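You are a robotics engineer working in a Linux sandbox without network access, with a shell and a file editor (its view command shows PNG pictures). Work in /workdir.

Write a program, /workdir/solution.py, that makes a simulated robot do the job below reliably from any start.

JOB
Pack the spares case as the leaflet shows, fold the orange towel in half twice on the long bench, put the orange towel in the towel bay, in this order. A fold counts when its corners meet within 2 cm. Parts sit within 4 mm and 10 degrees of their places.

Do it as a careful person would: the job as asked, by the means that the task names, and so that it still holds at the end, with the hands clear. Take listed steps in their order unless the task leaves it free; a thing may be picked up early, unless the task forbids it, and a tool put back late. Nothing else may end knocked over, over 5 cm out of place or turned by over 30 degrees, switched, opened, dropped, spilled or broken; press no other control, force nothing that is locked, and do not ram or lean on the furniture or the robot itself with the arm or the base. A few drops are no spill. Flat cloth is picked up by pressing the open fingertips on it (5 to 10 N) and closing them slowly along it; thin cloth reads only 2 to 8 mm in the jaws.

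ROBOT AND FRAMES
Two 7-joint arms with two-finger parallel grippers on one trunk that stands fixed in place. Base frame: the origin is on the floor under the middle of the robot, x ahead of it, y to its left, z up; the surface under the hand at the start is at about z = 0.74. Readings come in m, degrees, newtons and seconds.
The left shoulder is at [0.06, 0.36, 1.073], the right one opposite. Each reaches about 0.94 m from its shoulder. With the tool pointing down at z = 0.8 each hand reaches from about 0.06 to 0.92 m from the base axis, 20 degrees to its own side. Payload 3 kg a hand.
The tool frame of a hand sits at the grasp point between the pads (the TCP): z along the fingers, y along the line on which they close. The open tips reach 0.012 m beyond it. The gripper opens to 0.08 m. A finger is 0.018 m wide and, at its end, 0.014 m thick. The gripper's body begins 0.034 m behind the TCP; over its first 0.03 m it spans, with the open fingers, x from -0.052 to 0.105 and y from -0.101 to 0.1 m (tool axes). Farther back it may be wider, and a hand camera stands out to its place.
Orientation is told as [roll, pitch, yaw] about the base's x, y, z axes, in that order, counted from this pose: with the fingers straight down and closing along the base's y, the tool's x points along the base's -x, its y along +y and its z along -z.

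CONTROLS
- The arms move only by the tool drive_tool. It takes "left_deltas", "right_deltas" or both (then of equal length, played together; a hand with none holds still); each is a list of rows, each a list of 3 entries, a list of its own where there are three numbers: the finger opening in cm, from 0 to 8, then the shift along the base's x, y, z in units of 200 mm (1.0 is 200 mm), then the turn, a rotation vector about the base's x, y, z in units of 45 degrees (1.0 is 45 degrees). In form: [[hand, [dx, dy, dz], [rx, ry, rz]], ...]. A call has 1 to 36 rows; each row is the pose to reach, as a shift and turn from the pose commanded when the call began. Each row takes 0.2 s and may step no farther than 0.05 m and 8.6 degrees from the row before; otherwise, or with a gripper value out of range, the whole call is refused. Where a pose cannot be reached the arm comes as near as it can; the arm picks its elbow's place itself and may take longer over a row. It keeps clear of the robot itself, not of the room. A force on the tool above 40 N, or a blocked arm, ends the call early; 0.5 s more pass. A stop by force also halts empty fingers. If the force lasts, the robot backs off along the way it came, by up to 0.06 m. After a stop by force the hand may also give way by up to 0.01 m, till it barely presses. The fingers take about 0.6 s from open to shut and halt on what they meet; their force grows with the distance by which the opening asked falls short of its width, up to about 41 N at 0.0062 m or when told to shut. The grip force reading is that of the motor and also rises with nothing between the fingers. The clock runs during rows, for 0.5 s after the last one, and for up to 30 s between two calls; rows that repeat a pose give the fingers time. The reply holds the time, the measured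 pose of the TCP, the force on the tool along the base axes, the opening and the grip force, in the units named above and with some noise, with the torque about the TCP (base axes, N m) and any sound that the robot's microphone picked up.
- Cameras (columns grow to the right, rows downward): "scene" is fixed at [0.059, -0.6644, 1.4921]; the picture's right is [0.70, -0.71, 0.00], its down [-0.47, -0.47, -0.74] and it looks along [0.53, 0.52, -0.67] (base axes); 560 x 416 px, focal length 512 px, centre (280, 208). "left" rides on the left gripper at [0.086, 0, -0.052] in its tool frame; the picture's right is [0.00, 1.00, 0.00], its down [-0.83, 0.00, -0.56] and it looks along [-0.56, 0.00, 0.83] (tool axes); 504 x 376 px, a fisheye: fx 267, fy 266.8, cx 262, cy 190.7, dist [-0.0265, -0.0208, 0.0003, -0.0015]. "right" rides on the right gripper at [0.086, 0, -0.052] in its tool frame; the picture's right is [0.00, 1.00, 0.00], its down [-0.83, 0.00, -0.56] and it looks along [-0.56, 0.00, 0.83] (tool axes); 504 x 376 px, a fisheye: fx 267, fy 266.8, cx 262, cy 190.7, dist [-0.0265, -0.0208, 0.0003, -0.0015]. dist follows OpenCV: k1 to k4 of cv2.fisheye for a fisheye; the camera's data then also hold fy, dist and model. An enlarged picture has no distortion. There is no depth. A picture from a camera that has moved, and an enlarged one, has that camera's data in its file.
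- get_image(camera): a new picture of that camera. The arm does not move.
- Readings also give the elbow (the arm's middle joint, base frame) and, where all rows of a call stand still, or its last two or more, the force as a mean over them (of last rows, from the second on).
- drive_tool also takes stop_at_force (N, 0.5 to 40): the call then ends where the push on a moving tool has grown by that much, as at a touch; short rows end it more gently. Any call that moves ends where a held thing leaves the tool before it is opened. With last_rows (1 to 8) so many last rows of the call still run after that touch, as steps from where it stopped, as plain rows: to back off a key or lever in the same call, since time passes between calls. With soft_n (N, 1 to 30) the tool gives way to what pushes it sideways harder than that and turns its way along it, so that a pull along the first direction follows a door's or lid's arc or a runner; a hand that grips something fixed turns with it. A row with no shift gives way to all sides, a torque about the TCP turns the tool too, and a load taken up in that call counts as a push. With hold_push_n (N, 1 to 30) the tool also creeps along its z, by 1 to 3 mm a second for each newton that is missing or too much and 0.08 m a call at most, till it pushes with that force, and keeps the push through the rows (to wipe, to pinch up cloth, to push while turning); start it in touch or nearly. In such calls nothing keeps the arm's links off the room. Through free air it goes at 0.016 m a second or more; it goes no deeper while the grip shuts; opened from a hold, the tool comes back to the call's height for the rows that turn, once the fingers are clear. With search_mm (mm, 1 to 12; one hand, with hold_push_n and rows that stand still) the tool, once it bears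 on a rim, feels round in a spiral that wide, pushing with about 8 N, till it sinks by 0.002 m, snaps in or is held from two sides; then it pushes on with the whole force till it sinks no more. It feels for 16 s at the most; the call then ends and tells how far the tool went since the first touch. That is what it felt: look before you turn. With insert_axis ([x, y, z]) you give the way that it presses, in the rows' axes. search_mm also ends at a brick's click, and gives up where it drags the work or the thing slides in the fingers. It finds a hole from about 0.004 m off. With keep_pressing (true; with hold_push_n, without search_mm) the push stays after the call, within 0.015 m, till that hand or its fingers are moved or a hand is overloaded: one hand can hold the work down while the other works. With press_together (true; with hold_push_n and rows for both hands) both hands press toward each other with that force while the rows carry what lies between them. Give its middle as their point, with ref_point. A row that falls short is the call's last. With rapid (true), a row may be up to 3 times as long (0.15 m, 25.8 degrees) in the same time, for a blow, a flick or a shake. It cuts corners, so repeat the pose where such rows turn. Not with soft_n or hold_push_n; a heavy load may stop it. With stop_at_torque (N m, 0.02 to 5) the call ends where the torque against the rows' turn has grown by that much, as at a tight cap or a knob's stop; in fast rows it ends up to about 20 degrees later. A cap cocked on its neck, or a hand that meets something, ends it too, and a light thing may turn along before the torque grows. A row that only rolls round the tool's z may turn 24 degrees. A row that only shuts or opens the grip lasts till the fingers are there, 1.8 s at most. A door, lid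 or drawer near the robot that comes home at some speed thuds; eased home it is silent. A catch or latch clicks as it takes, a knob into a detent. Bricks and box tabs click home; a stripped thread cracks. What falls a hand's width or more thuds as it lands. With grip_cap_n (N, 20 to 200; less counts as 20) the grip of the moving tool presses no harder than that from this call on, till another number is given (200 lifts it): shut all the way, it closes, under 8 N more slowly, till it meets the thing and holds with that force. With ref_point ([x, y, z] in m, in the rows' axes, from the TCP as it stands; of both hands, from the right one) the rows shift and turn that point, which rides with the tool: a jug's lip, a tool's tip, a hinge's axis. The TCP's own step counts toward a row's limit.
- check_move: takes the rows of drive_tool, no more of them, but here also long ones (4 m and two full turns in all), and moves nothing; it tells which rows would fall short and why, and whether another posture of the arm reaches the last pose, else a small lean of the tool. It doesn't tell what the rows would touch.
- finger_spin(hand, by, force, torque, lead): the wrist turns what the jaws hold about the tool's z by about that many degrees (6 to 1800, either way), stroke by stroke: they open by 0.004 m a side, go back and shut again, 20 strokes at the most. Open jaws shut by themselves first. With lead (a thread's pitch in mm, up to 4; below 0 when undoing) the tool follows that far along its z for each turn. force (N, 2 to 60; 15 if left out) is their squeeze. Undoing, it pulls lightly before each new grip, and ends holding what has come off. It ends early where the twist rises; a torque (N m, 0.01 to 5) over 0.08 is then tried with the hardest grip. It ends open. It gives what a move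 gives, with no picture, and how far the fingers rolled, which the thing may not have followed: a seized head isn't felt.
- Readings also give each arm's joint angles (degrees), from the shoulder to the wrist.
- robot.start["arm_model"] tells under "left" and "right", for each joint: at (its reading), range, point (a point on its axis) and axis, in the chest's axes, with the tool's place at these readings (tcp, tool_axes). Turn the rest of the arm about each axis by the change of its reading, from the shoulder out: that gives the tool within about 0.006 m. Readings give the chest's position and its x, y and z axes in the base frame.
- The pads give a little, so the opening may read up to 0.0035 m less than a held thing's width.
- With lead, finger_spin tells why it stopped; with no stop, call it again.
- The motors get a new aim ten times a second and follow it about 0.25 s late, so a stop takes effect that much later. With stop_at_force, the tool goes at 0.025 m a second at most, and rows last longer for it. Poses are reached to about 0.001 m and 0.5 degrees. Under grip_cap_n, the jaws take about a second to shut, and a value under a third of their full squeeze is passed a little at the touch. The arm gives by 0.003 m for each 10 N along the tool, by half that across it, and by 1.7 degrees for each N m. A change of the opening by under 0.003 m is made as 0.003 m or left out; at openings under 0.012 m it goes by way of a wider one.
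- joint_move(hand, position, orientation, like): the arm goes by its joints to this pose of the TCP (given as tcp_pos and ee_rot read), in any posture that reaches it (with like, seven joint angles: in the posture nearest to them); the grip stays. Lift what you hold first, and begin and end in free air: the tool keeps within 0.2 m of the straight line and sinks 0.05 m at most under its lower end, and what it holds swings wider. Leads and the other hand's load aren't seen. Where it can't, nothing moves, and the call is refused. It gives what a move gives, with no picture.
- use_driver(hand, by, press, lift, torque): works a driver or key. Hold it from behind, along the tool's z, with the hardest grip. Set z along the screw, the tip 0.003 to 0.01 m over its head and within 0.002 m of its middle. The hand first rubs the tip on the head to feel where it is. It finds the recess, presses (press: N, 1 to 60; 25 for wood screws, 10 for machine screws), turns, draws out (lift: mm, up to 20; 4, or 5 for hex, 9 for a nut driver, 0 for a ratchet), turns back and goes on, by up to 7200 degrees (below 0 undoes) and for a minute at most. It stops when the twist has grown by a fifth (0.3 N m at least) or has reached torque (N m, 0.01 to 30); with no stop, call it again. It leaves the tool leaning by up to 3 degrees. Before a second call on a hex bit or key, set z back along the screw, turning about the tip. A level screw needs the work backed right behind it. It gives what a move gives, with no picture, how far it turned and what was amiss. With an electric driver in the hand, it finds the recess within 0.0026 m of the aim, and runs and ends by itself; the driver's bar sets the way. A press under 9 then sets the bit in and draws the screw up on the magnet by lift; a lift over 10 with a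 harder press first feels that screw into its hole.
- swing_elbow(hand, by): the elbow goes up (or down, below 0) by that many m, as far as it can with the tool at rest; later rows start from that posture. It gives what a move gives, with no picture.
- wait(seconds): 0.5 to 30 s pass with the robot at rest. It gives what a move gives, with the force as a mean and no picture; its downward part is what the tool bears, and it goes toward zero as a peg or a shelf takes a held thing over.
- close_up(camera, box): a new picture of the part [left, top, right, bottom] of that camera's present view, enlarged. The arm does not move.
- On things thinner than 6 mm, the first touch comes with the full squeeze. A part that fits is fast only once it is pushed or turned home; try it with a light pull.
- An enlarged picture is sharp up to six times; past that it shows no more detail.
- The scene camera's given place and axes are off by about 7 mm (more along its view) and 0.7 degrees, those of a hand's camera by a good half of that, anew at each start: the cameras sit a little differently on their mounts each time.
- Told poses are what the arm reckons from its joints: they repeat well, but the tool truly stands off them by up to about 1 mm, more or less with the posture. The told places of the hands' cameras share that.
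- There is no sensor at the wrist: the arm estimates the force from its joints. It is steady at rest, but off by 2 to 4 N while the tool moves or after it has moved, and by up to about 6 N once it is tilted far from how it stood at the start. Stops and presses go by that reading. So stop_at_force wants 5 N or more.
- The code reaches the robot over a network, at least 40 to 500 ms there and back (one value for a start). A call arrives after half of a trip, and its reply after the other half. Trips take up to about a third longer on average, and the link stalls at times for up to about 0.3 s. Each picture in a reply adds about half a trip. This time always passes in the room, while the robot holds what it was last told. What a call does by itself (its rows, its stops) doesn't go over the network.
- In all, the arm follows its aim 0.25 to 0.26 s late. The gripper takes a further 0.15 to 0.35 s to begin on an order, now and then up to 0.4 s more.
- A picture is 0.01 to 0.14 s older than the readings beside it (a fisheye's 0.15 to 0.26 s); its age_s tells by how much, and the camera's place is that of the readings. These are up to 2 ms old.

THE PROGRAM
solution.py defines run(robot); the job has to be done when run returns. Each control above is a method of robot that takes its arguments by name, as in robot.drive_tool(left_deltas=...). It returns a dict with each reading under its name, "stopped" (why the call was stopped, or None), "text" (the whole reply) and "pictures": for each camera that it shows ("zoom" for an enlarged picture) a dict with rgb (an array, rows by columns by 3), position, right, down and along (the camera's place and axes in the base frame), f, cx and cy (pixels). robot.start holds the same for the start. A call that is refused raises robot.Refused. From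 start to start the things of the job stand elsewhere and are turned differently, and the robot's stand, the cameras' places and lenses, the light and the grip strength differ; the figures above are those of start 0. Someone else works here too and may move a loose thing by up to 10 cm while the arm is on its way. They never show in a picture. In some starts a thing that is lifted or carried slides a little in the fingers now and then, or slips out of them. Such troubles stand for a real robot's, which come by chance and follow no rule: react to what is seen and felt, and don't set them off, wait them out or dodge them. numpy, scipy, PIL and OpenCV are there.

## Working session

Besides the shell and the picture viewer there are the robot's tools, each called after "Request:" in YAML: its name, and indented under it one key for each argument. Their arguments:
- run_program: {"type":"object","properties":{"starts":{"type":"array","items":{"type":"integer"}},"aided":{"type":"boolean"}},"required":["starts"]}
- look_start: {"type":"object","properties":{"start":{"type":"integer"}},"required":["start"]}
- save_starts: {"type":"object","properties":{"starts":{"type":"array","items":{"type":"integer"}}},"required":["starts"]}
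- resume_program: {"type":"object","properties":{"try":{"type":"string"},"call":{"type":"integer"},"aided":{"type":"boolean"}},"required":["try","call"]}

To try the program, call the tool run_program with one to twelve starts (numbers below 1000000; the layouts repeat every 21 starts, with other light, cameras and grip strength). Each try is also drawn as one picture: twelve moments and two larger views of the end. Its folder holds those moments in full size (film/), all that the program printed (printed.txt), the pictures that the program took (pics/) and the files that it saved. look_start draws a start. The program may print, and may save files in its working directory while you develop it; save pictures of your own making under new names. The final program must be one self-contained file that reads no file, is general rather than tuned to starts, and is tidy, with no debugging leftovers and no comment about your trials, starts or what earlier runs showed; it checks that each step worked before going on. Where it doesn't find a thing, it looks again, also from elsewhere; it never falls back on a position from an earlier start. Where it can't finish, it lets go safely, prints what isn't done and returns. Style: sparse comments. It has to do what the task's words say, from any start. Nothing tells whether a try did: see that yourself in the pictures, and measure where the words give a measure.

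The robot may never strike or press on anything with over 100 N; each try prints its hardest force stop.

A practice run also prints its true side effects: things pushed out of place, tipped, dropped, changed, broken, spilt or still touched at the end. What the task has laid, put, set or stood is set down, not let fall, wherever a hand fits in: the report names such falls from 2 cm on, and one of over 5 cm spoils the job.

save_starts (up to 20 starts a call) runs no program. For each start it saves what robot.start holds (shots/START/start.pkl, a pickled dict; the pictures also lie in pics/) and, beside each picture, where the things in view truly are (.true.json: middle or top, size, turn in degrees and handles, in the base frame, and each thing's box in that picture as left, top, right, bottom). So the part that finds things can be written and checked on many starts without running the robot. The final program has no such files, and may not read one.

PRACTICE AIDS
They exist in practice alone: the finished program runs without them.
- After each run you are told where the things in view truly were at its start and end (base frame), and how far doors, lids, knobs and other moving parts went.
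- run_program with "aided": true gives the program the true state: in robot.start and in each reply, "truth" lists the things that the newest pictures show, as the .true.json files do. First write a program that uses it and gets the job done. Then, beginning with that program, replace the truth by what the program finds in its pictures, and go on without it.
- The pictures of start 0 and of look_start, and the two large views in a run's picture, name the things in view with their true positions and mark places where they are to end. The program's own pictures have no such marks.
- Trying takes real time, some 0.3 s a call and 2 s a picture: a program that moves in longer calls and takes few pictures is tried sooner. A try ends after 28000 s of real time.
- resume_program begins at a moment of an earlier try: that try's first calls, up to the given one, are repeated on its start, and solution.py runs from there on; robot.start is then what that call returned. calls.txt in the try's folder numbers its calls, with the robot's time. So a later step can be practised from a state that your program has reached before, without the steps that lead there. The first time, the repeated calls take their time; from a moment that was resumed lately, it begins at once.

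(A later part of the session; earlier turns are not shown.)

```bash
cd /workdir && cat src/55_packing.py src/90_job.py
```

```text
# ---------------------------------------------------------------- packing the case

class Packer:
    """Takes the parts to their pockets, by way of the bench where one move will not do."""

    def __init__(self, rig, site):
        self.rig, self.site = rig, site
        self.packed, self.set_down, self.shunned, self.doubted = set(), set(), [], []
        self.last_seen, self.case_known, self.rechecked = {}, False, set()

    # Keeping track of the parts and the case

    def note(self, shape, part):
        site = self.site
        self.packed.discard(shape)
        if not part:
            self.last_seen[shape] = site.parts.pop(shape).centre if shape in site.parts else self.last_seen.get(shape)
            return
        site.parts[shape] = part
        if shape in self.set_down and site.seated(part):
            self.packed.add(shape)

    def update(self, views, middle, reach):
        """Check the known parts against some pictures, and seek the others in them."""
        for view in views:
            weigh(view, self.site)
        for a, b in itertools.combinations(self.doubted, 2):
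            if a.shape is b.shape and norm(a.centre - b.centre) < 0.015:
                explain(a, views)
        for shape in sorted(SHAPES, key=lambda shape: (shape not in self.packed, MATERIALS.index(shape.key))):
            part = self.site.parts.get(shape)
            if part and shape not in self.packed and sum(view.sees(view.project(part.skin())).all() for view in views) > 1:
                part = confirm(part, self.site, views)
                self.note(shape, part)
            if not part:
                part = find_part(shape, self.site, views, middle, reach)
                self.note(shape, part)
            if part:
                explain(part, views)

    def survey(self):
        rig, site = self.rig, self.site
        middle = at(site.board.centre, BENCH + 0.02) + 0.04 * site.bench.axes[:, 0]
        views = circle(rig, "left", middle, 0.4, [middle + k * 0.11 * site.board.axes[:, 1] for k in (-1, 1)], 0.2)
        site.board, _ = snap_slab(site.board, views, rectangle(BOARD_HALF, BOARD_TOP), [0.008, 0.004, 0.002, 0.0015],
                                  mount=rig.mount["left"])
        self.update(views, site.board.centre, 0.36)

    def survey_case(self):
        """Find the case's exact place; returns the pictures of it."""
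        rig, site = self.rig, self.site
        for attempt in range(3):
            if attempt:
                rig.park(*SIDE)
                self.move_case(look_round(rig, lambda mosaic: find_case(mosaic, site.bench)))
            middle = at(site.case.world(FOAM_MIDDLE), FOAM)
            views = circle(rig, "right", middle, 0.3, [middle], 0.13)
            mount = rig.mount["right"].copy()
            case, support = fit_case(site.case, [masked(view, site.parts.values()) for view in views], self.unpacked(), 0.03,
                                     None if self.packed else mount)
            if support > 0.35:
                rig.mount["right"], self.case_known = mount, True
                self.move_case(case)
                return views
        raise Trouble("the case is not in sight")

    def unpacked(self):
        return [shape for shape in SHAPES if shape not in self.packed]

    def move_case(self, case):
        old, self.site.case = self.site.case, case
        for shape, part in self.site.parts.items():
            if old.distance(part.centre) < 0:
                self.site.parts[shape] = part.carried((old.centre, old.axes), (case.centre, case.axes))

    def search(self, shape):
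        """Look where a part was last seen, then farther and farther from there."""
        site = self.site
        last = self.last_seen.get(shape)
        last = at(site.board.centre if last is None else last, BENCH + 0.02)
        places = [at(site.bench.world([x, y, 0]), BENCH + 0.02) for x in np.arange(-0.82, 0.2, 0.25) for y in (-0.29, -0.05)]
        for place in [last] + sorted(places, key=lambda place: norm(place - last)):
            hand = "left" if place[1] > 0 else "right"
            if norm((place - SHOULDER[hand])[:2]) < 0.9:
                self.update(circle(self.rig, hand, place, 0.33, [place], 0.17), place, 0.24)
            if shape in site.parts:
                return
        self.doubted.clear()
        raise Trouble(f"the {shape.name} is not in sight")

    def glance(self, hand, part):
        """Look closely at a part and note where it is now."""
        shape = part.shape
        view = self.rig.look(hand, part.centre, shape.height / 2 + 0.025)
        weigh(view, self.site)
        view = masked(view, self.site.parts.values(), part)
        found = confirm(part, self.site, [view]) or find_part(shape, self.site, [view], part.centre, 0.05)
        if found:
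            found = orient(found, view)
        else:
            self.doubted.append(part)
        self.note(shape, found)
        return found

    def examine(self, part, ways):
        """Glance at a part along the easiest of some ways."""
        eyes = part.centre + 0.24 * unit(ways)
        hand, eye = min(itertools.product(SIDE, eyes), key=lambda option: viewpoint(*option, part.centre, 0)[1])
        self.rig.park(OTHER[hand])
        self.rig.face(hand, eye, part.centre)
        return self.glance(hand, part)

    def inspect(self):
        """Look at all the pockets again, and closely at those in doubt."""
        site, views = self.site, self.survey_case()
        for view in views:
            weigh(view, site)
        for shape in [shape for shape in SHAPES if shape in self.packed]:
            seat = site.seat(shape)
            self.note(shape, confirm(seat, site, [masked(view, site.parts.values(), seat) for view in views]))
            for yaw in (180, 90, 270):
                if shape not in self.packed:
                    self.examine(seat, [UP + 0.4 * bearing(yaw + by) for by in (0, -40, 40)])

    # Moving

    def travel(self, hand, terrain, pose, lift, load=np.zeros((0, 3)), grip=None):
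        """Cross over all that is on the bench, no higher than need be, and stop at least some way above a pose."""
        rig, bench, start, routes = self.rig, self.site.bench, self.rig.pose(hand), []
        points = np.r_[terrain.SKIN + 0.06 * terrain.WAYS, load]
        (middle,), (turned,) = route(hand, start, pose, [0.5])
        for pull in (0, 0.1, 0.2):
            stops = [start, (middle - pull * bench.axes[:, 1], turned), pose]
            p, R = (np.concatenate(stack) for stack in zip(*[route(hand, *leg, np.linspace(0, 1, 20))
                                                            for leg in zip(stops, stops[1:])]))
            height = 0.025 - terrain.headroom(points @ R.transpose(0, 2, 1) + p[:, None] * [1, 1, 0])[:, 1].min()
            routes.append((height + pull * (0.4 if bench.distance(stops[1][0]) < -0.1 else 9), height, stops))
        _, height, (start, middle, end) = min(routes, key=lambda option: option[0])
        hover = max(pose[0][2] + lift, TALLEST - (points @ pose[1][2]).min())
        if start[0][2] < height - 0.01:
            self.rise(hand, height - start[0][2])
            if len(load):
                self.check_grip(hand)
        stops = [(at(middle[0], max(height, (start[0][2] + hover) / 2)), middle[1]), (at(end[0], max(height, hover)), end[1])]
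        stops += [(at(end[0], hover), end[1])] * int(height > hover + 0.02)
        rig.go({hand: stops}, grip=grip, rest=1)

    def lower(self, hand, pose, above=0.0, force=8):
        """Go over a pose, at least some way above it, and gently down; returns how far short the hand was held up."""
        rig, (p, R) = self.rig, pose
        for _ in range(2):
            start = rig.pose(hand)
            top = max(start[0][2] - p[2], above)
            over = at(start[0], p[2] + top), start[1]
            count = int(rows_needed(hand, over, (p + top * UP, R))) + 1
            poses = [over, *zip(*route(hand, over, (p + top * UP, R), np.arange(1, count + 1) / count))]
            heights = np.r_[np.arange(top - 0.005, 0.008, -0.005), np.arange(min(top, 0.008) - 0.002, 0, -0.002), 0]
            poses += [(p + height * UP, R) for height in heights]
            if not rig.drive({hand: [(*stop, rig.asked[hand]) for stop in poses]}, stop_at_force=force):
                return 0.0
            if rig.asked[hand] == 0 and not self.holding(hand):
                break
            above = 0.0
        return rig.pose(hand)[0][2] - p[2]

    def feel_in(self, hand, pose):
        """Feel round the rim of a pocket till the part sinks; returns how far short of its pose the hand stays."""
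        self.check_grip(hand)
        self.rig.set_grip([hand], [0] * 3, hold_push_n=6, search_mm=4, insert_axis=[0, 0, -1])
        return self.rig.pose(hand)[0][2] - pose[0][2]

    def rise(self, hand, by):
        p, R = self.rig.pose(hand)
        self.rig.move(hand, (p + min(by, 0.012) * UP, R), (p + by * UP, R), rest=1)

    def holding(self, hand):
        return self.rig.asked[hand] == 0 and self.rig.opening(hand) > 0.003

    def check_grip(self, hand):
        if not self.holding(hand):
            raise Trouble("the part has slipped out")

    def pick(self, part, terrain, move):
        """Returns the gripped part in the tool's frame, or None if it is not where it was thought to be."""
        rig, hand, shape = self.rig, move.hand, part.shape
        rig.park(OTHER[hand])
        rig.untwist(hand)
        self.travel(hand, terrain, move.pose, 0.06, grip=move.girth + 2 * PLAY)
        found = self.glance(hand, part)
        if not found or shape in self.packed or norm(found.centre - part.centre) > 0.006 or angle(found.axis, part.axis) > 12:
            return None
        change = turn(swing(part.axis, found.axis)) if shape.round else found.axes @ part.axes.T
        move.pose = found.centre + change @ (move.pose[0] - part.centre), change @ move.pose[1]
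        if self.lower(hand, move.pose) > 0.003:
            raise Trouble("something is in the way")
        rig.set_grip([hand], [0, 0])
        if not (0.5 * move.width if shape.soft else move.width - 0.005) < rig.opening(hand) < move.girth + 0.004:
            self.doubted.append(found)
            raise Trouble("the part is not gripped")
        p, R = rig.pose(hand)
        return Part(shape, (found.centre - p) @ R * [1, 0, 1], move.hold.R[0].T)

    def measure(self, move, held):
        """Look at the part in the hand and at the case below it; returns the part in the tool's frame."""
        rig, site, hand, shape = self.rig, self.site, move.hand, held.shape
        self.check_grip(hand)
        pose = rig.pose(hand)
        expected = held.carried(ORIGIN, pose)
        view = masked(rig.look(hand, expected.centre, shape.height / 2 + 0.018), site.parts.values(), expected)
        part = fit_held(expected, view, min((rig.opening(hand) + 0.0012) / move.width, 1) if shape.soft else 1)
        if not move.goals.in_case:
            change = turn(swing(expected.axis, part.axis)) if part and angle(expected.axis, part.axis) > 8 else np.eye(3)
            return expected.carried(pose, (pose[0], change @ pose[1])).carried(pose, ORIGIN)
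        part = part or expected
        view = masked(rig.look(hand, at(site.seat(shape).centre, FOAM), 0.075), [part, *site.parts.values()])
        case, support = snap_slab(site.case, [view], foam_edges(self.unpacked()), [0.003, 0.002, 0.0015], yellowness, firm=True)
        if support > 0.22:
            self.move_case(case)
        elif support < 0.1 or shape not in self.rechecked:
            self.rechecked.add(shape)
            self.case_known = False
            raise Trouble("the case may have moved")
        return part.carried(pose, ORIGIN)

    def aim(self, move, terrain, held):
        """The pose in which to let go of a part, given how it sits in the hand."""
        goals = pocket_goals(self.site, held.shape) if move.goals.in_case else move.goals
        hold = Holds(held.local(np.zeros((1, 3))), held.axes.T[None], move.hold.width, move.hold.girth, 0)
        p, R = (stack[0] for stack in hold.poses(goals.centres, goals.axes))
        cost = goals.costs(move.hand, terrain, hold, lenient=True)[0]
        cost += 0.02 * angle(R[..., 0], move.goal[1][:, 0]) + 10 * norm((p - move.goal[0])[:, :2])
        if cost.min() > move.cost + 2.5:
            raise Trouble("the part has slid too far in the fingers")
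        return p[cost.argmin()], R[cost.argmin()]

    def place(self, held, terrain, move):
        """Carry a gripped part to its goal; returns it as let go."""
        rig, hand, into_case = self.rig, move.hand, move.goals.in_case

        def gap():
            return (FOAM if into_case else BENCH) + 0.006 - held.carried(ORIGIN, move.goal).bottom()

        self.travel(hand, terrain, move.goal, 0.03, held.skin())
        for _ in range(3):
            self.check_grip(hand)
            self.lower(hand, (move.goal[0] + gap() * UP, move.goal[1]))
            held = self.measure(move, held)
            p, R = move.goal = self.aim(move, terrain, held)
            if into_case:
                if self.lower(hand, move.goal, gap() - 0.002, 6) < 0.003 or self.feel_in(hand, move.goal) < 0.003:
                    break
            elif self.lower(hand, (p - 0.003 * UP, R), gap(), 6) < 0.014:
                break
        else:
            self.case_known = not into_case
            raise Trouble("the part does not go down")
        self.check_grip(hand)
        part = held.carried(ORIGIN, rig.pose(hand))
        rig.set_grip([hand], [move.girth + 2 * move.goals.play] * 2)
        self.rise(hand, 0.065)
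        return self.site.seat(part.shape) if into_case else part.moved(np.r_[0, 0, BENCH - part.bottom(), 0, 0, 0])

    def give_up(self, shape, terrain, move):
        """Put a part that is still in the hand back where it came from, and forget where it is."""
        rig, hand = self.rig, move.hand
        if self.holding(hand) and rig.miss(hand, *move.pose) > 0.005:
            try:
                self.travel(hand, terrain, move.pose, 0.03, box_corners([-0.02] * 3, [0.02, 0.02, 0.06]))
            except Trouble:
                move.pose = at(rig.pose(hand)[0], BENCH + TIP), rig.pose(hand)[1]
            if self.holding(hand):
                self.lower(hand, move.pose, force=6)
        self.note(shape, None)
        if rig.asked[hand] == 0:
            self.last_seen[shape] = rig.pose(hand)[0]
            rig.set_grip([hand], [move.girth + 2 * PLAY] * 2)
        self.rise(hand, 0.08)
        self.shunned.append(move.pose)

    def transfer(self, part):
        shape, terrain = part.shape, Terrain(self.site, part.shape)
        move = plan_move(self.site, terrain, part, self.shunned)
        if not move and self.site.seated(part):
            self.set_down.add(shape)
            self.note(shape, part)
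            return
        if not move:
            self.doubted.append(part)
            self.note(shape, None)
            return
        try:
            held = self.pick(part, terrain, move)
            if held:
                del self.site.parts[shape]
                self.set_down.discard(shape)
                part = self.site.parts[shape] = self.place(held, terrain, move)
                if move.goals.in_case:
                    self.set_down.add(shape)
                    self.glance(move.hand, part)
        except FAULTS:
            self.give_up(shape, terrain, move)

    def pack(self, shape):
        for _ in range(10):
            if not self.case_known:
                self.survey_case()
            if shape not in self.site.parts:
                self.search(shape)
            if shape in self.packed:
                return
            part = self.site.parts[shape]
            if shape.key in TWO_FACED and 50 < part.tilt() < 130:
                part = self.examine(part, [UP + end * part.axis for end in (1, -1)])
            if part:
                self.transfer(part)

    def pack_all(self):
        """Go through the leaflet's steps, then again for whatever a last look finds amiss; returns what is left."""
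        for attempt in range(3):
            wanted = self.unpacked()
            for shape in wanted:
                try:
                    self.pack(shape)
                except FAULTS as trouble:
                    print(f"Passing over a part for now: {trouble}.")
                    self.rig.park(*SIDE)
            self.inspect()
            if not self.unpacked() or (attempt and self.unpacked() == wanted):
                break
        return self.unpacked()
# ---------------------------------------------------------------- the job

def clear_hands(rig):
    """Set down whatever a hand still holds, and take both hands away."""
    for hand in SIDE:
        if rig.asked[hand] == 0:
            p, R = rig.pose(hand)
            if rig.opening(hand) > 0.002:
                rig.move(hand, (at(p, BENCH + 0.025), R), stop_at_force=8)
            rig.set_grip([hand], [min(rig.opening(hand) + 0.03, 0.08)] * 3)
    rig.park(*SIDE)


def fold_and_stow(rig, site, packer):
    towel = Towel(rig, site)
    for attempt in range(12):
        try:
            folded = towel.fold_twice(0.017 + 0.0003 * attempt)
            if folded:
                packer.survey_case()
                if towel.put_away(*folded, 0.02):
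                    site.towel = np.zeros((0, 3))
                    return True
        except FAULTS as trouble:
            print(f"Starting on the towel again: {trouble}.")
            clear_hands(rig)
            towel.place = look_round(rig, lambda mosaic: find_towel(mosaic, site.bench)).mean(0)
    return False


def run(robot):
    rig, parts, stowed = Rig(robot), SHAPES, False
    try:
        calibrate(rig)
        site = look_round(rig, find_site)
        packer = Packer(rig, site)
        packer.survey()
        parts = packer.pack_all()
        stowed = fold_and_stow(rig, site, packer)
        if not parts:
            packer.inspect()
            parts = packer.pack_all() if packer.unpacked() else []
    except (*FAULTS, robot.Refused) as trouble:
        print(f"Stopped: {trouble}.")
    try:
        clear_hands(rig)
    except (*FAULTS, robot.Refused) as trouble:
        print(f"The hands may not be clear: {trouble}.")
    undone = [f"packing the {shape.name}" for shape in parts] + ["folding and stowing the towel"] * (not stowed)
    print("Not done: " + ", ".join(undone) + "." if undone else "Done.")
```

```bash
cd /workdir && cat src/70_towel.py
```

```text
# ---------------------------------------------------------------- handling the towel

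class Nip(NamedTuple):
    """How an edge is gathered into the jaws, and how far beyond them it falls when they open."""
    opening: float
    inset: float
    roll: float
    dip: float
    press: float
    least: float
    lead: float
    height: float
    throw: float

    def arc(self, edge, goal, way, R, roll):
        """Tool poses: open on the edge, shut, seven on the way over, and open again."""
        t = np.linspace(0, 1, 7)[:, None]
        spot = at(edge + self.inset * way, BENCH + 0.018)
        shut = spot + (self.opening / 2 - 0.005) * way
        start, end = shut + self.lead * way + 0.027 * UP, at(goal - self.throw * way, BENCH + self.height)
        over = start + (0.3 - 0.3 * np.cos(np.pi * t) + 0.4 * t) * (end - start) + 0.062 * np.sin(np.pi * t) * UP
        rolls = np.r_[self.roll, self.roll + self.dip, np.linspace(self.roll, roll, 7), roll]
        return (np.r_[[spot, shut], over, [end + 0.019 * way + 0.0105 * UP]],
                turn(np.radians(rolls)[:, None] * np.cross(UP, way)) @ R)


ONE_LAYER = Nip(opening=0.05, inset=0.022, roll=-3, dip=-5, press=8, least=0.002, lead=0.025, height=0.036, throw=0.049)
TWO_LAYERS = Nip(opening=0.06, inset=0.025, roll=-8, dip=-11, press=12, least=0.0055, lead=0.012, height=0.044, throw=0.0345)


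class Towel:
    """Spreads the towel, folds it twice and stows it.

    In the second fold the outer layer has the longer way round, by LAG. The first fold is made askew by half
    of that, so that the four tips end up as close together as they can.
    """
    INSET, LAG = 0.02, 0.022
    # How the lowest tip creeps away from the open side while the folded towel is carried.
    CREEP = np.array([0, -0.008])
    # How far back and how high the hands go to lay the towel. A step back on landing keeps the held hem from tucking under.
    TRAIL = (0.295, 0.265), (0.245, 0.2), (0.18, 0.167), (0.018, 0.042), (0.03, 0.022), (0, 0.021)

    def __init__(self, rig, site):
        self.rig, self.site, self.place = rig, site, site.towel.mean(0)
        self.obstacles = site.obstacles()
        self.missed = []
        # The ways to the open end and to the open side of the folded towel, and to the hem that it was last laid by.
        self.ways, self.hem = None, -site.bench.axes[:, 1]
        self.home, self.line = self.find_home()

    def look(self, layers=1):
        rig, reach = self.rig, {1: 0.24, 2: 0.2, 4: 0.15}[layers]
        for _ in range(3):
            middle, plans = at(self.place, BENCH), []
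            for hand in SIDE:
                yaw = heading(middle - SHOULDER[hand])
                eyes = middle + np.array([[-0.13, -0.07, 0], [-0.13, 0.07, 0], [-0.03, 0, 0]]) @ spin(yaw).T
                eyes[:, 2] += 0.13 + 1.1 * reach
                plans.append((max(viewpoint(hand, eye, middle, yaw)[1] for eye in eyes) + 0.05 * SIDE[hand], hand, eyes))
            _, hand, eyes = min(plans, key=lambda plan: plan[0])
            rig.park(OTHER[hand])
            views = []
            for eye in eyes:
                rig.face(hand, eye, middle)
                views.append(rig.look(hand, middle, reach))
            cloth = Cloth(views, middle, 0.7 * layers * LAYER)
            self.place = cloth.centre
            if cloth.whole:
                break
            reach = 0.27
        return cloth

    def cost(self, hand, p, R, opening):
        """For stacks of poses: the strain, or more than 1 where the hand would touch something."""
        gap = hand_gaps(p, R, opening, self.obstacles).min(1)
        return np.maximum(strain(hand, p, R), 1 + (0.006 - gap) / 0.02)

    def pinch_pose(self, hand, spot, yaws, width, pitches=(0, -8, 8, 16)):
        """The easiest way to set a hand on a spot, with its cost."""
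        options = list(itertools.product(yaws, pitches))
        R = np.array([tool(*option) for option in options])
        p = at(spot, BENCH + LAYER) - TIP * R[..., 2]
        cost = np.maximum(self.cost(hand, p, R, width), 1.5 + self.site.bench.distance(spot) / 0.02)
        best = np.argmin(np.maximum(cost, 0.5) + [0.006 * abs(pitch - pitches[0]) for _, pitch in options])
        return (p[best], R[best]), cost[best]

    def pinch_poses(self, holds, width):
        """Poses for two hands at (spot, direction to the other hand) and whether the hands swap them, or None."""
        swap = 1 if holds[0][0][1] > holds[1][0][1] else -1
        chord = swap * (holds[0][0] - holds[1][0])
        pitches = (0, -8, 8, 16) if norm(chord) > 0.15 else (-8, -15)
        found = [self.pinch_pose(hand, spot, [heading(way)], width, pitches)
                 for hand, (spot, way) in zip(SIDE, holds[::swap])]
        poses, costs = zip(*found)
        if max(costs) < 0.9 and arms_apart(*poses) > 0.045 and abs(heading(chord) - 90) < 56 and norm(chord) > 0.12:
            return dict(zip(SIDE, poses)), swap
        return None

    def approach(self, poses, width, *heights):
        """Bring open hands down over their poses; whether they got there."""
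        rig = self.rig
        rig.park(*[hand for hand in SIDE if hand not in poses])
        if len(poses) > 1:
            rig.gather(poses, width)
        stops = {hand: [rig.over(hand), (at(p, SAFE), eased(hand, at(p, SAFE), R))] + [(p + z * UP, R) for z in heights]
                 for hand, (p, R) in poses.items()}
        stopped = rig.move_both(stops, width)
        if stopped:
            self.missed += [p for p, _ in poses.values()] * 3
            rig.park(*poses)
        return not stopped

    def lift(self, poses, width, least, by):
        """Lift the shut hands a little; unless each holds enough cloth, put it down again. Whether they hold it."""
        rig = self.rig
        starts = {hand: (rig.pose(hand)[0], R) for hand, (_, R) in poses.items()}
        rig.move_both({hand: [(p + by, R)] for hand, (p, R) in starts.items()}, grip=0, rest=2)
        empty = [hand for hand in poses if rig.opening(hand) < least]
        if empty:
            self.missed += [poses[hand][0] for hand in empty]
            rig.move_both({hand: [(p + LAYER * UP, R)] for hand, (p, R) in starts.items()})
            self.release(poses, width)
        return not empty

    def pinch(self, poses, width, thickness, press=7, least=0.002):
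        """Press the fingertips on the cloth, close them along it and lift; whether every hand holds it."""
        rig = self.rig
        if not self.approach(poses, width, thickness + 0.015):
            return False
        for hand, (p, R) in poses.items():
            for _ in range(3):
                rig.move(hand, (p - 0.015 * UP, R), stop_at_force=6, pace=0.3)
                if rig.pose(hand)[0][2] < p[2] + thickness:
                    break
        rig.set_grip(poses, np.r_[[width] * 3, np.arange(width, 0.016, -0.006), [0] * 4], hold_push_n=press)
        return self.lift(poses, width, least, 0.025 * UP)

    def release(self, hands, width):
        rig = self.rig
        rig.set_grip(hands, list(np.linspace(0.012, width, 4)) + [width] * 2)
        rig.move_both({hand: [rig.over(hand)] for hand in hands})

    def unpinch(self, hands, way, width, press):
        """Open the jaws on the cloth with the rear fingers at rest, so that the front ones draw the ridge flat."""
        rig = self.rig
        shut = max(rig.opening(hand) for hand in hands) + 0.003
        openings = np.r_[[0] * 3, np.arange(width, shut + 0.004, -0.006)[::-1], width, width]
        shifts = np.maximum(np.r_[0, openings[:-1]] - shut, 0) / 2
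        rig.drive({hand: [(rig.pose(hand)[0] + shift * way, rig.pose(hand)[1], g) for shift, g in zip(shifts, openings)]
                   for hand in hands}, hold_push_n=press)
        rig.move_both({hand: [rig.over(hand)] for hand in hands})

    def hold_poses(self, middle, line, span):
        """Both hands on a line, with their cameras outward."""
        poses = {}
        for hand, side in SIDE.items():
            p = middle + side * span / 2 * bearing(line)
            poses[hand] = p, eased(hand, p, tool(line + 90 + 90 * side, -10 * (span < 0.15)))
        return poses

    def lay_end(self, sense, span, width, length, run, hands=SIDE):
        """Where the hands end, and the heading of their line, to lay a cloth of this size near its folding place."""
        spots, options = self.site.spots(), []
        shape = np.array([[x, y, 0] for x in np.linspace(0.015 - length - run, 0.04, 7)
                          for y in np.linspace(-width / 2, width / 2, 7)])
        slack = np.clip(0.015 - shape[:, 0] - length, 0, None) * 0.6
        for line in self.line + np.array([0, -12, 12]):
            way, load, apart = bearing(line - 90 * sense), 0, 1
            room = (self.site.room(spots[:, None] + shape @ spin(heading(way)).T) + slack).min(1)
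            for back, rise, leans in ((0, 0.02, [0]), (length + run, length, [-12, 0, 20])):
                poses = {hand: (spots + rise * UP + SIDE[hand] * span / 2 * bearing(line) - back * way,
                                tool(line + 90 + 90 * SIDE[hand])) for hand in hands}
                for hand, (p, R) in poses.items():
                    load = np.maximum(load, np.min([strain(hand, p, leaning(hand, p, R, by)) for by in leans], axis=0))
                if span > 0.16:
                    apart = np.minimum(apart, arms_apart(*poses.values()))
            astray = norm(spots - (length / 2 - 0.028) * way - self.home) + 0.002 * abs(line - self.line)
            score = (np.minimum(room, 0.01) - 0.3 * np.maximum(load - 0.8, 0) - 25 * np.maximum(0.06 - apart, 0) ** 2
                     - 0.25 * astray)
            for i in np.argsort(-score)[:30]:
                poses = self.hold_poses(spots[i] + 0.022 * UP, line, span)
                cost = max(self.cost(hand, poses[hand][0][None], poses[hand][1][None], 0.04)[0] for hand in hands)
                options.append((score[i] - (cost > 1), spots[i], line))
        return max(options, key=lambda option: option[0])[1:]

    def lay(self, sense, span):
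        """Lift the cloth between both hands and draw it out on the bench, sideways to their line."""
        rig, drop, run = self.rig, 0.245, 0.05
        end, line = self.lay_end(sense, span, EDGE, drop, run)
        left, right = (rig.pose(hand)[0] for hand in SIDE)
        middle, line0, span0 = (left + right) / 2, heading(left - right), norm(left - right)
        way, top = bearing(line - 90 * sense), BENCH + drop + 0.045

        def through(stops, **options):
            poses = [self.hold_poses(*stop) for stop in stops]
            return rig.move_both({hand: [pose[hand] for pose in poses] for hand in SIDE}, **options)

        start, lifted = at(end - (drop + run) * way, top), at(middle, BENCH + 0.205)
        stops = [(at(lifted + t * (start - lifted), top), line0 + t * (line - line0), span0) for t in np.linspace(0.2, 1, 5)]
        if not through([(lifted, line0, span0)] + stops, rest=2) and span > span0 + 0.004:
            through([(start, line, max(span - 0.015, span0)), (start, line, span)], stop_at_force=9, pace=0.4)
        holding = [hand for hand in SIDE if rig.opening(hand) > 0.0015]
        if len(holding) < 2:
            self.place = middle
            rig.park(*[hand for hand in SIDE if hand not in holding])
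            for hand in holding:
                self.trail(hand)
            return
        span = norm(rig.pose("left")[0] - rig.pose("right")[0])
        stops = [(at(end - back * way, BENCH + height), line, span) for back, height in self.TRAIL]
        if through(stops, rest=2) and through(stops[-3:]):
            rig.move_both({hand: [(at(rig.pose(hand)[0], BENCH + 0.022), rig.pose(hand)[1])] for hand in SIDE},
                          stop_at_force=8)
        self.unpinch(SIDE, way, 0.044, 5)
        self.place, self.hem = end - 0.095 * way, way

    def trail(self, hand):
        """Lift the cloth with one hand and draw it out on the bench."""
        rig = self.rig
        end, line = self.lay_end(-1, 0, 0.2, 0.35, 0, [hand])
        way, yaw = bearing(line + 90), min(line, line - 180, key=lambda yaw: abs(wrap(yaw + 45 * SIDE[hand])))
        stops = [at(end - back * way, BENCH + height) for back, height in
                 ((0.2, 0.39), (0.35, 0.38), (0.29, 0.28), (0.14, 0.12), (-0.02, 0.045), (0, 0.024))]
        if rig.move(hand, rig.over(hand), *[(p, eased(hand, p, tool(yaw))) for p in stops], rest=2) and rig.opening(hand) > 0.0015:
            rig.move(hand, *[(p, eased(hand, p, tool(yaw))) for p in stops[-3:]], stop_at_force=10)
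        self.place = at(rig.pose(hand)[0], BENCH) - 0.17 * way * (rig.opening(hand) > 0.0015)
        self.release([hand], 0.045)

    # Spreading

    def edge_holds(self, cloth):
        """Pairs of spots on one edge of the towel, most promising first, with the length of cloth between them."""
        def hold(corner, k):
            return corner.point + self.INSET * corner.ways[k] + 0.03 * corner.ways[1 - k], corner.ways[k]

        plans = []
        for a, b in itertools.permutations([corner for corner in cloth.corners if corner.score > 0.12], 2):
            chord = b.point - a.point
            if 0.13 < norm(chord) < EDGE + 0.025:
                skew = max(angle(a.ways[0], chord), angle(b.ways[1], -chord))
                promise = np.sqrt(a.score * b.score) * (0.6 + norm(chord) / EDGE) / (1 + (skew / 50) ** 2)
                plans.append((promise, [hold(a, 0), hold(b, 1)], EDGE - 2 * self.INSET))
        for corner, k in itertools.product(cloth.corners, (0, 1)):
            length = min(corner.lengths[k], EDGE)
            if length > 0.135:
                end = corner.point + (length - 0.02) * corner.ways[k]
                end = cloth.outline[norm(cloth.outline - end).argmin()]
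                along = unit(end - corner.point)
                spot = end + 0.03 * np.cross(UP, along) * (1 - 2 * k)
                holds = [hold(corner, k), (spot, -along)][::1 - 2 * k]
                plans.append((corner.score * length / EDGE, holds, 0))
        plans = [(promise * 0.5 ** sum(self.misses(spot) for spot, _ in holds), holds, span)
                 for promise, holds, span in plans]
        return [plan[1:] for plan in sorted(plans, key=lambda plan: -plan[0]) if plan[0] > 0.12]

    def misses(self, spot):
        return sum(norm((spot - other)[:2]) < 0.015 for other in self.missed)

    def spread_by_edge(self, cloth):
        """Hang the towel from two spots on an edge and draw it out; whether there were such spots."""
        for holds, span in self.edge_holds(cloth):
            plan = self.pinch_poses(holds, 0.04)
            if plan:
                (poses, swap), spots = plan, [spot for spot, _ in holds]
                if self.pinch(poses, 0.04, max(cloth.read(cloth.height, spots).max(), 0) + 0.002):
                    self.lay(-swap, max(span, norm(spots[0] - spots[1])))
                return True
        return False

    def spread_by_tip(self, cloth):
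        """Hang the towel from one point and draw it out, which bares the corner farthest from there."""
        options = []
        tips = [(corner.score, corner.point, corner.inward) for corner in cloth.corners]
        tips += [(0, point, unit(cloth.centre - point)) for point in cloth.outline[::25]]
        for (score, point, inward), hand in itertools.product(tips, SIDE):
            spot = point + 0.04 * inward
            pose, cost = self.pinch_pose(hand, spot, heading(inward) + np.array([90, -90]), 0.045)
            worth = score + 3 * norm(point - cloth.centre) - max(cost, 0.5) - 5 * (cost > 0.9) - 0.4 * self.misses(spot)
            options.append((worth, hand, pose, inward))
        worth, hand, pose, inward = max(options, key=lambda option: option[0])
        if worth < -3:
            raise Trouble("the towel lies out of reach")
        if self.pinch({hand: pose}, 0.045, max(cloth.read(cloth.height, pose[0]), 0) + 0.012):
            self.trail(hand)

    def draw_out(self, cloth, tips=None):
        """One step toward a flat towel; by some tips, if these are known."""
        if tips is not None:
            for corner in cloth.corners:
                corner.score = float(norm(tips - corner.point).min() < 0.03)
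        if not self.spread_by_edge(cloth):
            self.spread_by_tip(cloth)

    def spread(self):
        """Returns the plan of the folds, once the towel lies flat where there is room for them."""
        for _ in range(16):
            cloth = self.look()
            corners = cloth.square()
            if corners is not None and self.site.room(corners).min() > -0.01:
                cost, plan = self.plan_folds(corners, cloth.outline)
                if cost < 1.1:
                    return plan
            self.draw_out(cloth)
        raise Trouble("the towel does not come to lie flat")

    # Folding

    def best_arc(self, hand, nip, edge, goal, way, cameras):
        """The cost and the poses of the easiest way for a hand to turn an edge over."""
        options = list(itertools.product(cameras, (0, -11, -22), (30, 22)))
        p, R = map(np.array, zip(*[nip.arc(edge, goal, way, tool(heading(-camera), pitch), roll)
                                   for camera, pitch, roll in options]))
        # A straight wrist can bend on a little the other way.
        load = np.minimum(strain(hand, p, R), strain(hand, p, leaning(hand, p, R, -20)) - 0.05).max(1)
        low = [0, 1, 2, -2, -1]
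        gap = [hand_gaps(ps[low], Rs[low], nip.opening, self.obstacles).min() for ps, Rs in zip(p, R)]
        cost = np.maximum(load, 1 + (0.005 - np.array(gap)) / 0.03)
        rank = np.maximum(cost, 0.6) + [0.004 * -pitch + 0.02 * (30 - roll) for _, pitch, roll in options]
        best = np.argmin(rank + (cost > 1))
        return max(cost[best], min(rank[best], 1)), (p[best], R[best])

    def first_fold(self, tips, goals, open_end, outline):
        """The cost and the arcs of laying an edge on the opposite one; both are given from left to right."""
        way = unit((goals - tips).sum(0))
        left, costs, arcs = np.cross(UP, way) * np.sign(way[0]), [], {}
        for (hand, side), tip, goal in zip(SIDE.items(), tips, goals):
            inset = -0.03 * side * left
            cost, arcs[hand] = self.best_arc(hand, ONE_LAYER, onto(outline, tip + inset, way),
                                             goal + inset + self.LAG / 2 * open_end, way, [side * left])
            costs.append(cost)
        return max(*costs, 1.09 - arms_apart(*arcs.values()).min() / 0.15), arcs

    def second_fold(self, tip, goal, open_side, outline):
        """The cost and the arc of turning one end of the strip over, so that its lower tip lands on a goal."""
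        way = unit(goal - tip)
        inset = -0.06 * np.cross(UP, way) * np.sign(np.cross(UP, way) @ open_side)
        plans = [(*self.best_arc(hand, TWO_LAYERS, onto(outline, tip + inset, way), goal + inset, way, [inset, -inset]), hand)
                 for hand in SIDE]
        cost, arc, hand = min(plans, key=lambda plan: plan[0])
        return cost, {hand: arc}

    def plan_folds(self, corners, outline):
        """The cost of the best way to fold the flat towel; its first arcs and the tips that these lay the edge on."""
        plans = []
        for k in range(4):
            goals, tips = np.roll(corners, k, axis=0)[[[0, 1], [3, 2]]]
            if goals[0, 1] < goals[1, 1]:
                goals, tips = goals[::-1], tips[::-1]
            if abs(heading(goals[0] - goals[1]) - 90) < 56:
                # The hem that the towel was laid by may be wavy, and then it falls too far.
                wavy = 0.04 * (angle(tips[0] - goals[0], self.hem) < 45)
                for stay, move in (goals, goals[::-1]):
                    first, arcs = self.first_fold(tips, goals, unit(stay - move), outline)
                    second, _ = self.second_fold(move, stay, goals[0] - tips[0], outline)
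                    plans.append((max(first, second, 0.8) + 0.05 * min(first, second) + wavy, (arcs, np.array([stay, move]))))
        return min(plans, key=lambda plan: plan[0], default=(np.inf, None))

    def find_home(self):
        """The best place for the flat towel, and the heading of its edges from right to left."""
        def effort(option, errors):
            cost, spot, line = option
            squares = [Slab(spot + error, line, [EDGE / 2] * 2) for error in errors]
            return 0.6 * cost + np.mean([self.plan_folds(square.corners(BENCH)[[0, 2, 6, 4]], square.border(BENCH))[0]
                                         for square in squares])

        spots, options = self.site.spots(0.012), []
        for line in wrap(self.site.bench.yaw + np.array([180, 170, 190, 160, 200])):
            room = self.site.room(spots[:, None] + Slab([0, 0], line, [EDGE / 2] * 2).border(0, 0.03)).min(1)
            cost = 12 * np.maximum(0.035 - room, 0) + 3 * np.abs(spots[:, 0] - 0.54) + 0.005 * abs(line - 90)
            options += [(cost[i], spots[i], line) for i in np.argsort(cost + 0.5 * np.abs(spots[:, 1]))[:40:4]]
        options = sorted(options, key=lambda option: option[0])[:24]
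        options = sorted(options, key=lambda option: effort(option, np.zeros((1, 3))))[:6]
        return min(options, key=lambda option: effort(option, offsets(0.008, 2)))[1:]

    def turn_over(self, nip, arcs):
        """Gather an edge into the jaws, carry it over and let it fall forward; whether the jaws got hold of it."""
        rig = self.rig
        poses = {hand: (p[0], R[0]) for hand, (p, R) in arcs.items()}
        if not self.approach(poses, nip.opening, 0.03, 0.012):
            return False
        # The hands follow as they close, so that the inner fingers stay where they are.
        openings = np.r_[[nip.opening] * 6, np.arange(nip.opening, 0.016, -0.006), [0] * 4]
        shares = np.minimum((nip.opening - np.r_[nip.opening, openings[:-1]]) / (nip.opening - 0.01), 1)
        rig.drive({hand: [(p[0] + 0.006 * UP + t * (p[1] - p[0]),
                           turn(min(1.25 * t, 1) ** 1.5 * turn_between(R[0], R[1])) @ R[0], g)
                          for t, g in zip(shares, openings)] for hand, (p, R) in arcs.items()}, hold_push_n=nip.press)
        if not self.lift(poses, nip.opening, nip.least, np.mean([p[2] - p[1] for p, _ in arcs.values()], axis=0)):
            return False
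        rig.move_both({hand: list(zip(p[3:-1], R[3:-1])) for hand, (p, R) in arcs.items()}, rest=1)
        openings = np.r_[np.linspace(0.014, 0.05, 5), 0.05, 0.05]
        shares = np.r_[0, (openings[:-1] - 0.008) / 0.042]
        rig.drive({hand: [(p[-2] + t * (p[-1] - p[-2]), R[-1], g) for t, g in zip(shares, openings)]
                   for hand, (p, R) in arcs.items()})
        rig.move_both({hand: [(p[-1] + 0.07 * UP, R[-1])] for hand, (p, R) in arcs.items()})
        return True

    # The tips, from the lowest in the folded towel to the topmost, are reckoned along its two ways.

    def strip_tips(self, cloth, lower):
        """Where the strip's four tips lie, given where the lower ones were; they count where they are hidden."""
        ends = []
        for tip, sign in zip(lower, ([1, 1], [-1, 1])):
            top, outer = cloth.tips(self.ways * np.c_[sign], 1.5 * LAYER)
            ends.append(np.array([np.where(outer - top > 0.004, outer, np.minimum(tip * sign, outer)), top]) * sign)
        return np.r_[ends[0], ends[1][::-1]]

    def folded(self, strip):
        """Where the tips of the strip are to lie after the second fold."""
        apart = (strip[2] - strip[3]) * [-1, 1] + [self.LAG, 0]
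        middle = (strip[0] + self.CREEP / 2 + strip[1]) / 2
        return np.array([strip[0], strip[1], middle + apart / 2, middle - apart / 2])

    def stack_tips(self, cloth, tips, fixed, level):
        """Where the folded towel's tips lie, given how they should; the lowest few are taken to be in their places."""
        top, outer = cloth.tips(self.ways, level + 3.5 * LAYER)
        tips = np.r_[tips[:fixed], tips[fixed:] - tips[3] + top]
        for k, beyond in enumerate(outer - tips.max(0)):
            if beyond < 0:
                tips[:3, k] += beyond
            else:
                tips[tips[:3, k].argmax(), k] += beyond * (outer[k] - top[k] > 0.004)
        return tips

    def gap(self, tips, creep=1):
        """The widest gap between the tips, now or after the lowest has crept."""
        tips = np.r_[tips, [tips[0] + creep * self.CREEP]]
        return max(norm(tips[:4] - tips[:4, None]).max(), norm(tips[1:] - tips[1:, None]).max())

    def fold_twice(self, tolerance):
        """Returns the picture of the folded towel and its tips, or None if the folds did not come off."""
        arcs, lower = self.spread()
        open_end = unit(lower[0] - lower[1])
        self.ways = np.array([open_end, np.cross(UP, open_end) * np.sign(np.cross(UP, open_end) @ (lower[0] - self.place))])
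        if not self.turn_over(ONE_LAYER, arcs):
            return None
        self.place = lower.mean(0) - EDGE / 4 * self.ways[1]
        for _ in range(3):
            cloth = self.look(2)
            strip = self.strip_tips(cloth, lower @ self.ways.T)
            tips = self.folded(strip)
            if not cloth.oblong(EDGE / 2, EDGE) or self.gap(tips) > tolerance:
                self.draw_out(cloth, lower)
                return None
            cost, arcs = self.second_fold(*np.array([strip[3], tips[3]]) @ self.ways + BENCH * UP, self.ways[1], cloth.outline)
            if cost < 1.15 and self.turn_over(TWO_LAYERS, arcs):
                break
        self.place = lower[0] - EDGE / 4 * self.ways.sum(0)
        cloth = self.look(4)
        tips = self.stack_tips(cloth, tips, 2, 0)
        if not cloth.oblong(EDGE / 2, EDGE / 2) or self.gap(tips) > tolerance:
            self.draw_out(cloth, lower[:1])
            return None
        return cloth, tips

    # Stowing

    def stow(self, corners):
        """Hang the folded towel from near its spine and trail it into the bay; whether the jaws got hold of it."""
        rig, case, back, plans = self.rig, self.site.case, self.ways[0], []
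        middle, bay = corners.mean(0), case.world(BAY)
        trail = np.array([[0.1, 0, 0.16], [0.095, 0, 0.118], [0.07, 0, 0.088], [0.04, 0, 0.068], [0.01, 0, 0.053],
                          [-0.01, 0, 0.045]])
        for hand, side, pitch in itertools.product(SIDE, (90, -90), range(-32, 33, 8)):
            grabs = [self.pinch_pose(hand, middle - off * back, [heading(back) + side], 0.08, [pitch]) for off in (0.023, 0.01)]
            pose, cost = grabs[int(grabs[0][1] > 1.1)]
            for yaw, roll in itertools.product(case.yaw + np.array([0, 90, 180, 270]), range(-24, 25, 12)):
                R = turn(np.radians(roll) * bearing(yaw + 90)) @ tool(yaw + side, pitch)
                path = bay + trail @ spin(yaw).T
                load = max(cost, self.cost(hand, path, np.tile(R, (len(path), 1, 1)), 0.08).max(), 0.6)
                effort = abs(pitch) / 150 + abs(roll) / 60 + rows_needed(hand, pose, (path[0], R)) / 400
                if load < 1.15:
                    plans.append((load + effort + (load > 0.95), hand, pose, [(p, R) for p in path], yaw))
        if not plans:
            raise Trouble("there is no room to take the folded towel")
        _, hand, pose, stops, yaw = min(plans, key=lambda plan: plan[0])
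        if not self.pinch({hand: pose}, 0.08, 5 * LAYER, 10, 0.012):
            return False
        lifted = [(at(pose[0] + ahead * back, BENCH + height), pose[1])
                  for ahead, height in ((0.03, 0.065), (0.06, 0.12), (0.06, 0.2))]
        rig.go({hand: [*lifted, (at(stops[0][0], BENCH + 0.2), stops[0][1]), stops[0]]}, pace=0.8, rest=2)
        rig.move(hand, *stops[1:], pace=0.6)
        self.release([hand], 0.08)
        self.place, self.ways = bay, self.ways @ spin(yaw - heading(back)).T
        return True

    def in_bay(self, cloth):
        return (np.abs(self.site.case.local(cloth.outline) - BAY)[:, :2] < [0.096, 0.092]).all()

    def put_away(self, cloth, tips, tolerance):
        """Whether the folded towel has come to lie in its bay, still folded."""
        self.obstacles = self.site.obstacles()
        for _ in range(4):
            if self.stow(cloth.quad()[0]):
                tips[0] += self.CREEP
            cloth = self.look(4)
            tips = self.stack_tips(cloth, tips, 0, (FLOOR - BENCH) * self.in_bay(cloth))
            if not cloth.oblong(EDGE / 2, EDGE / 2) or self.gap(tips, 0) > tolerance:
                return False
            if self.in_bay(cloth):
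                return True
        return False
```

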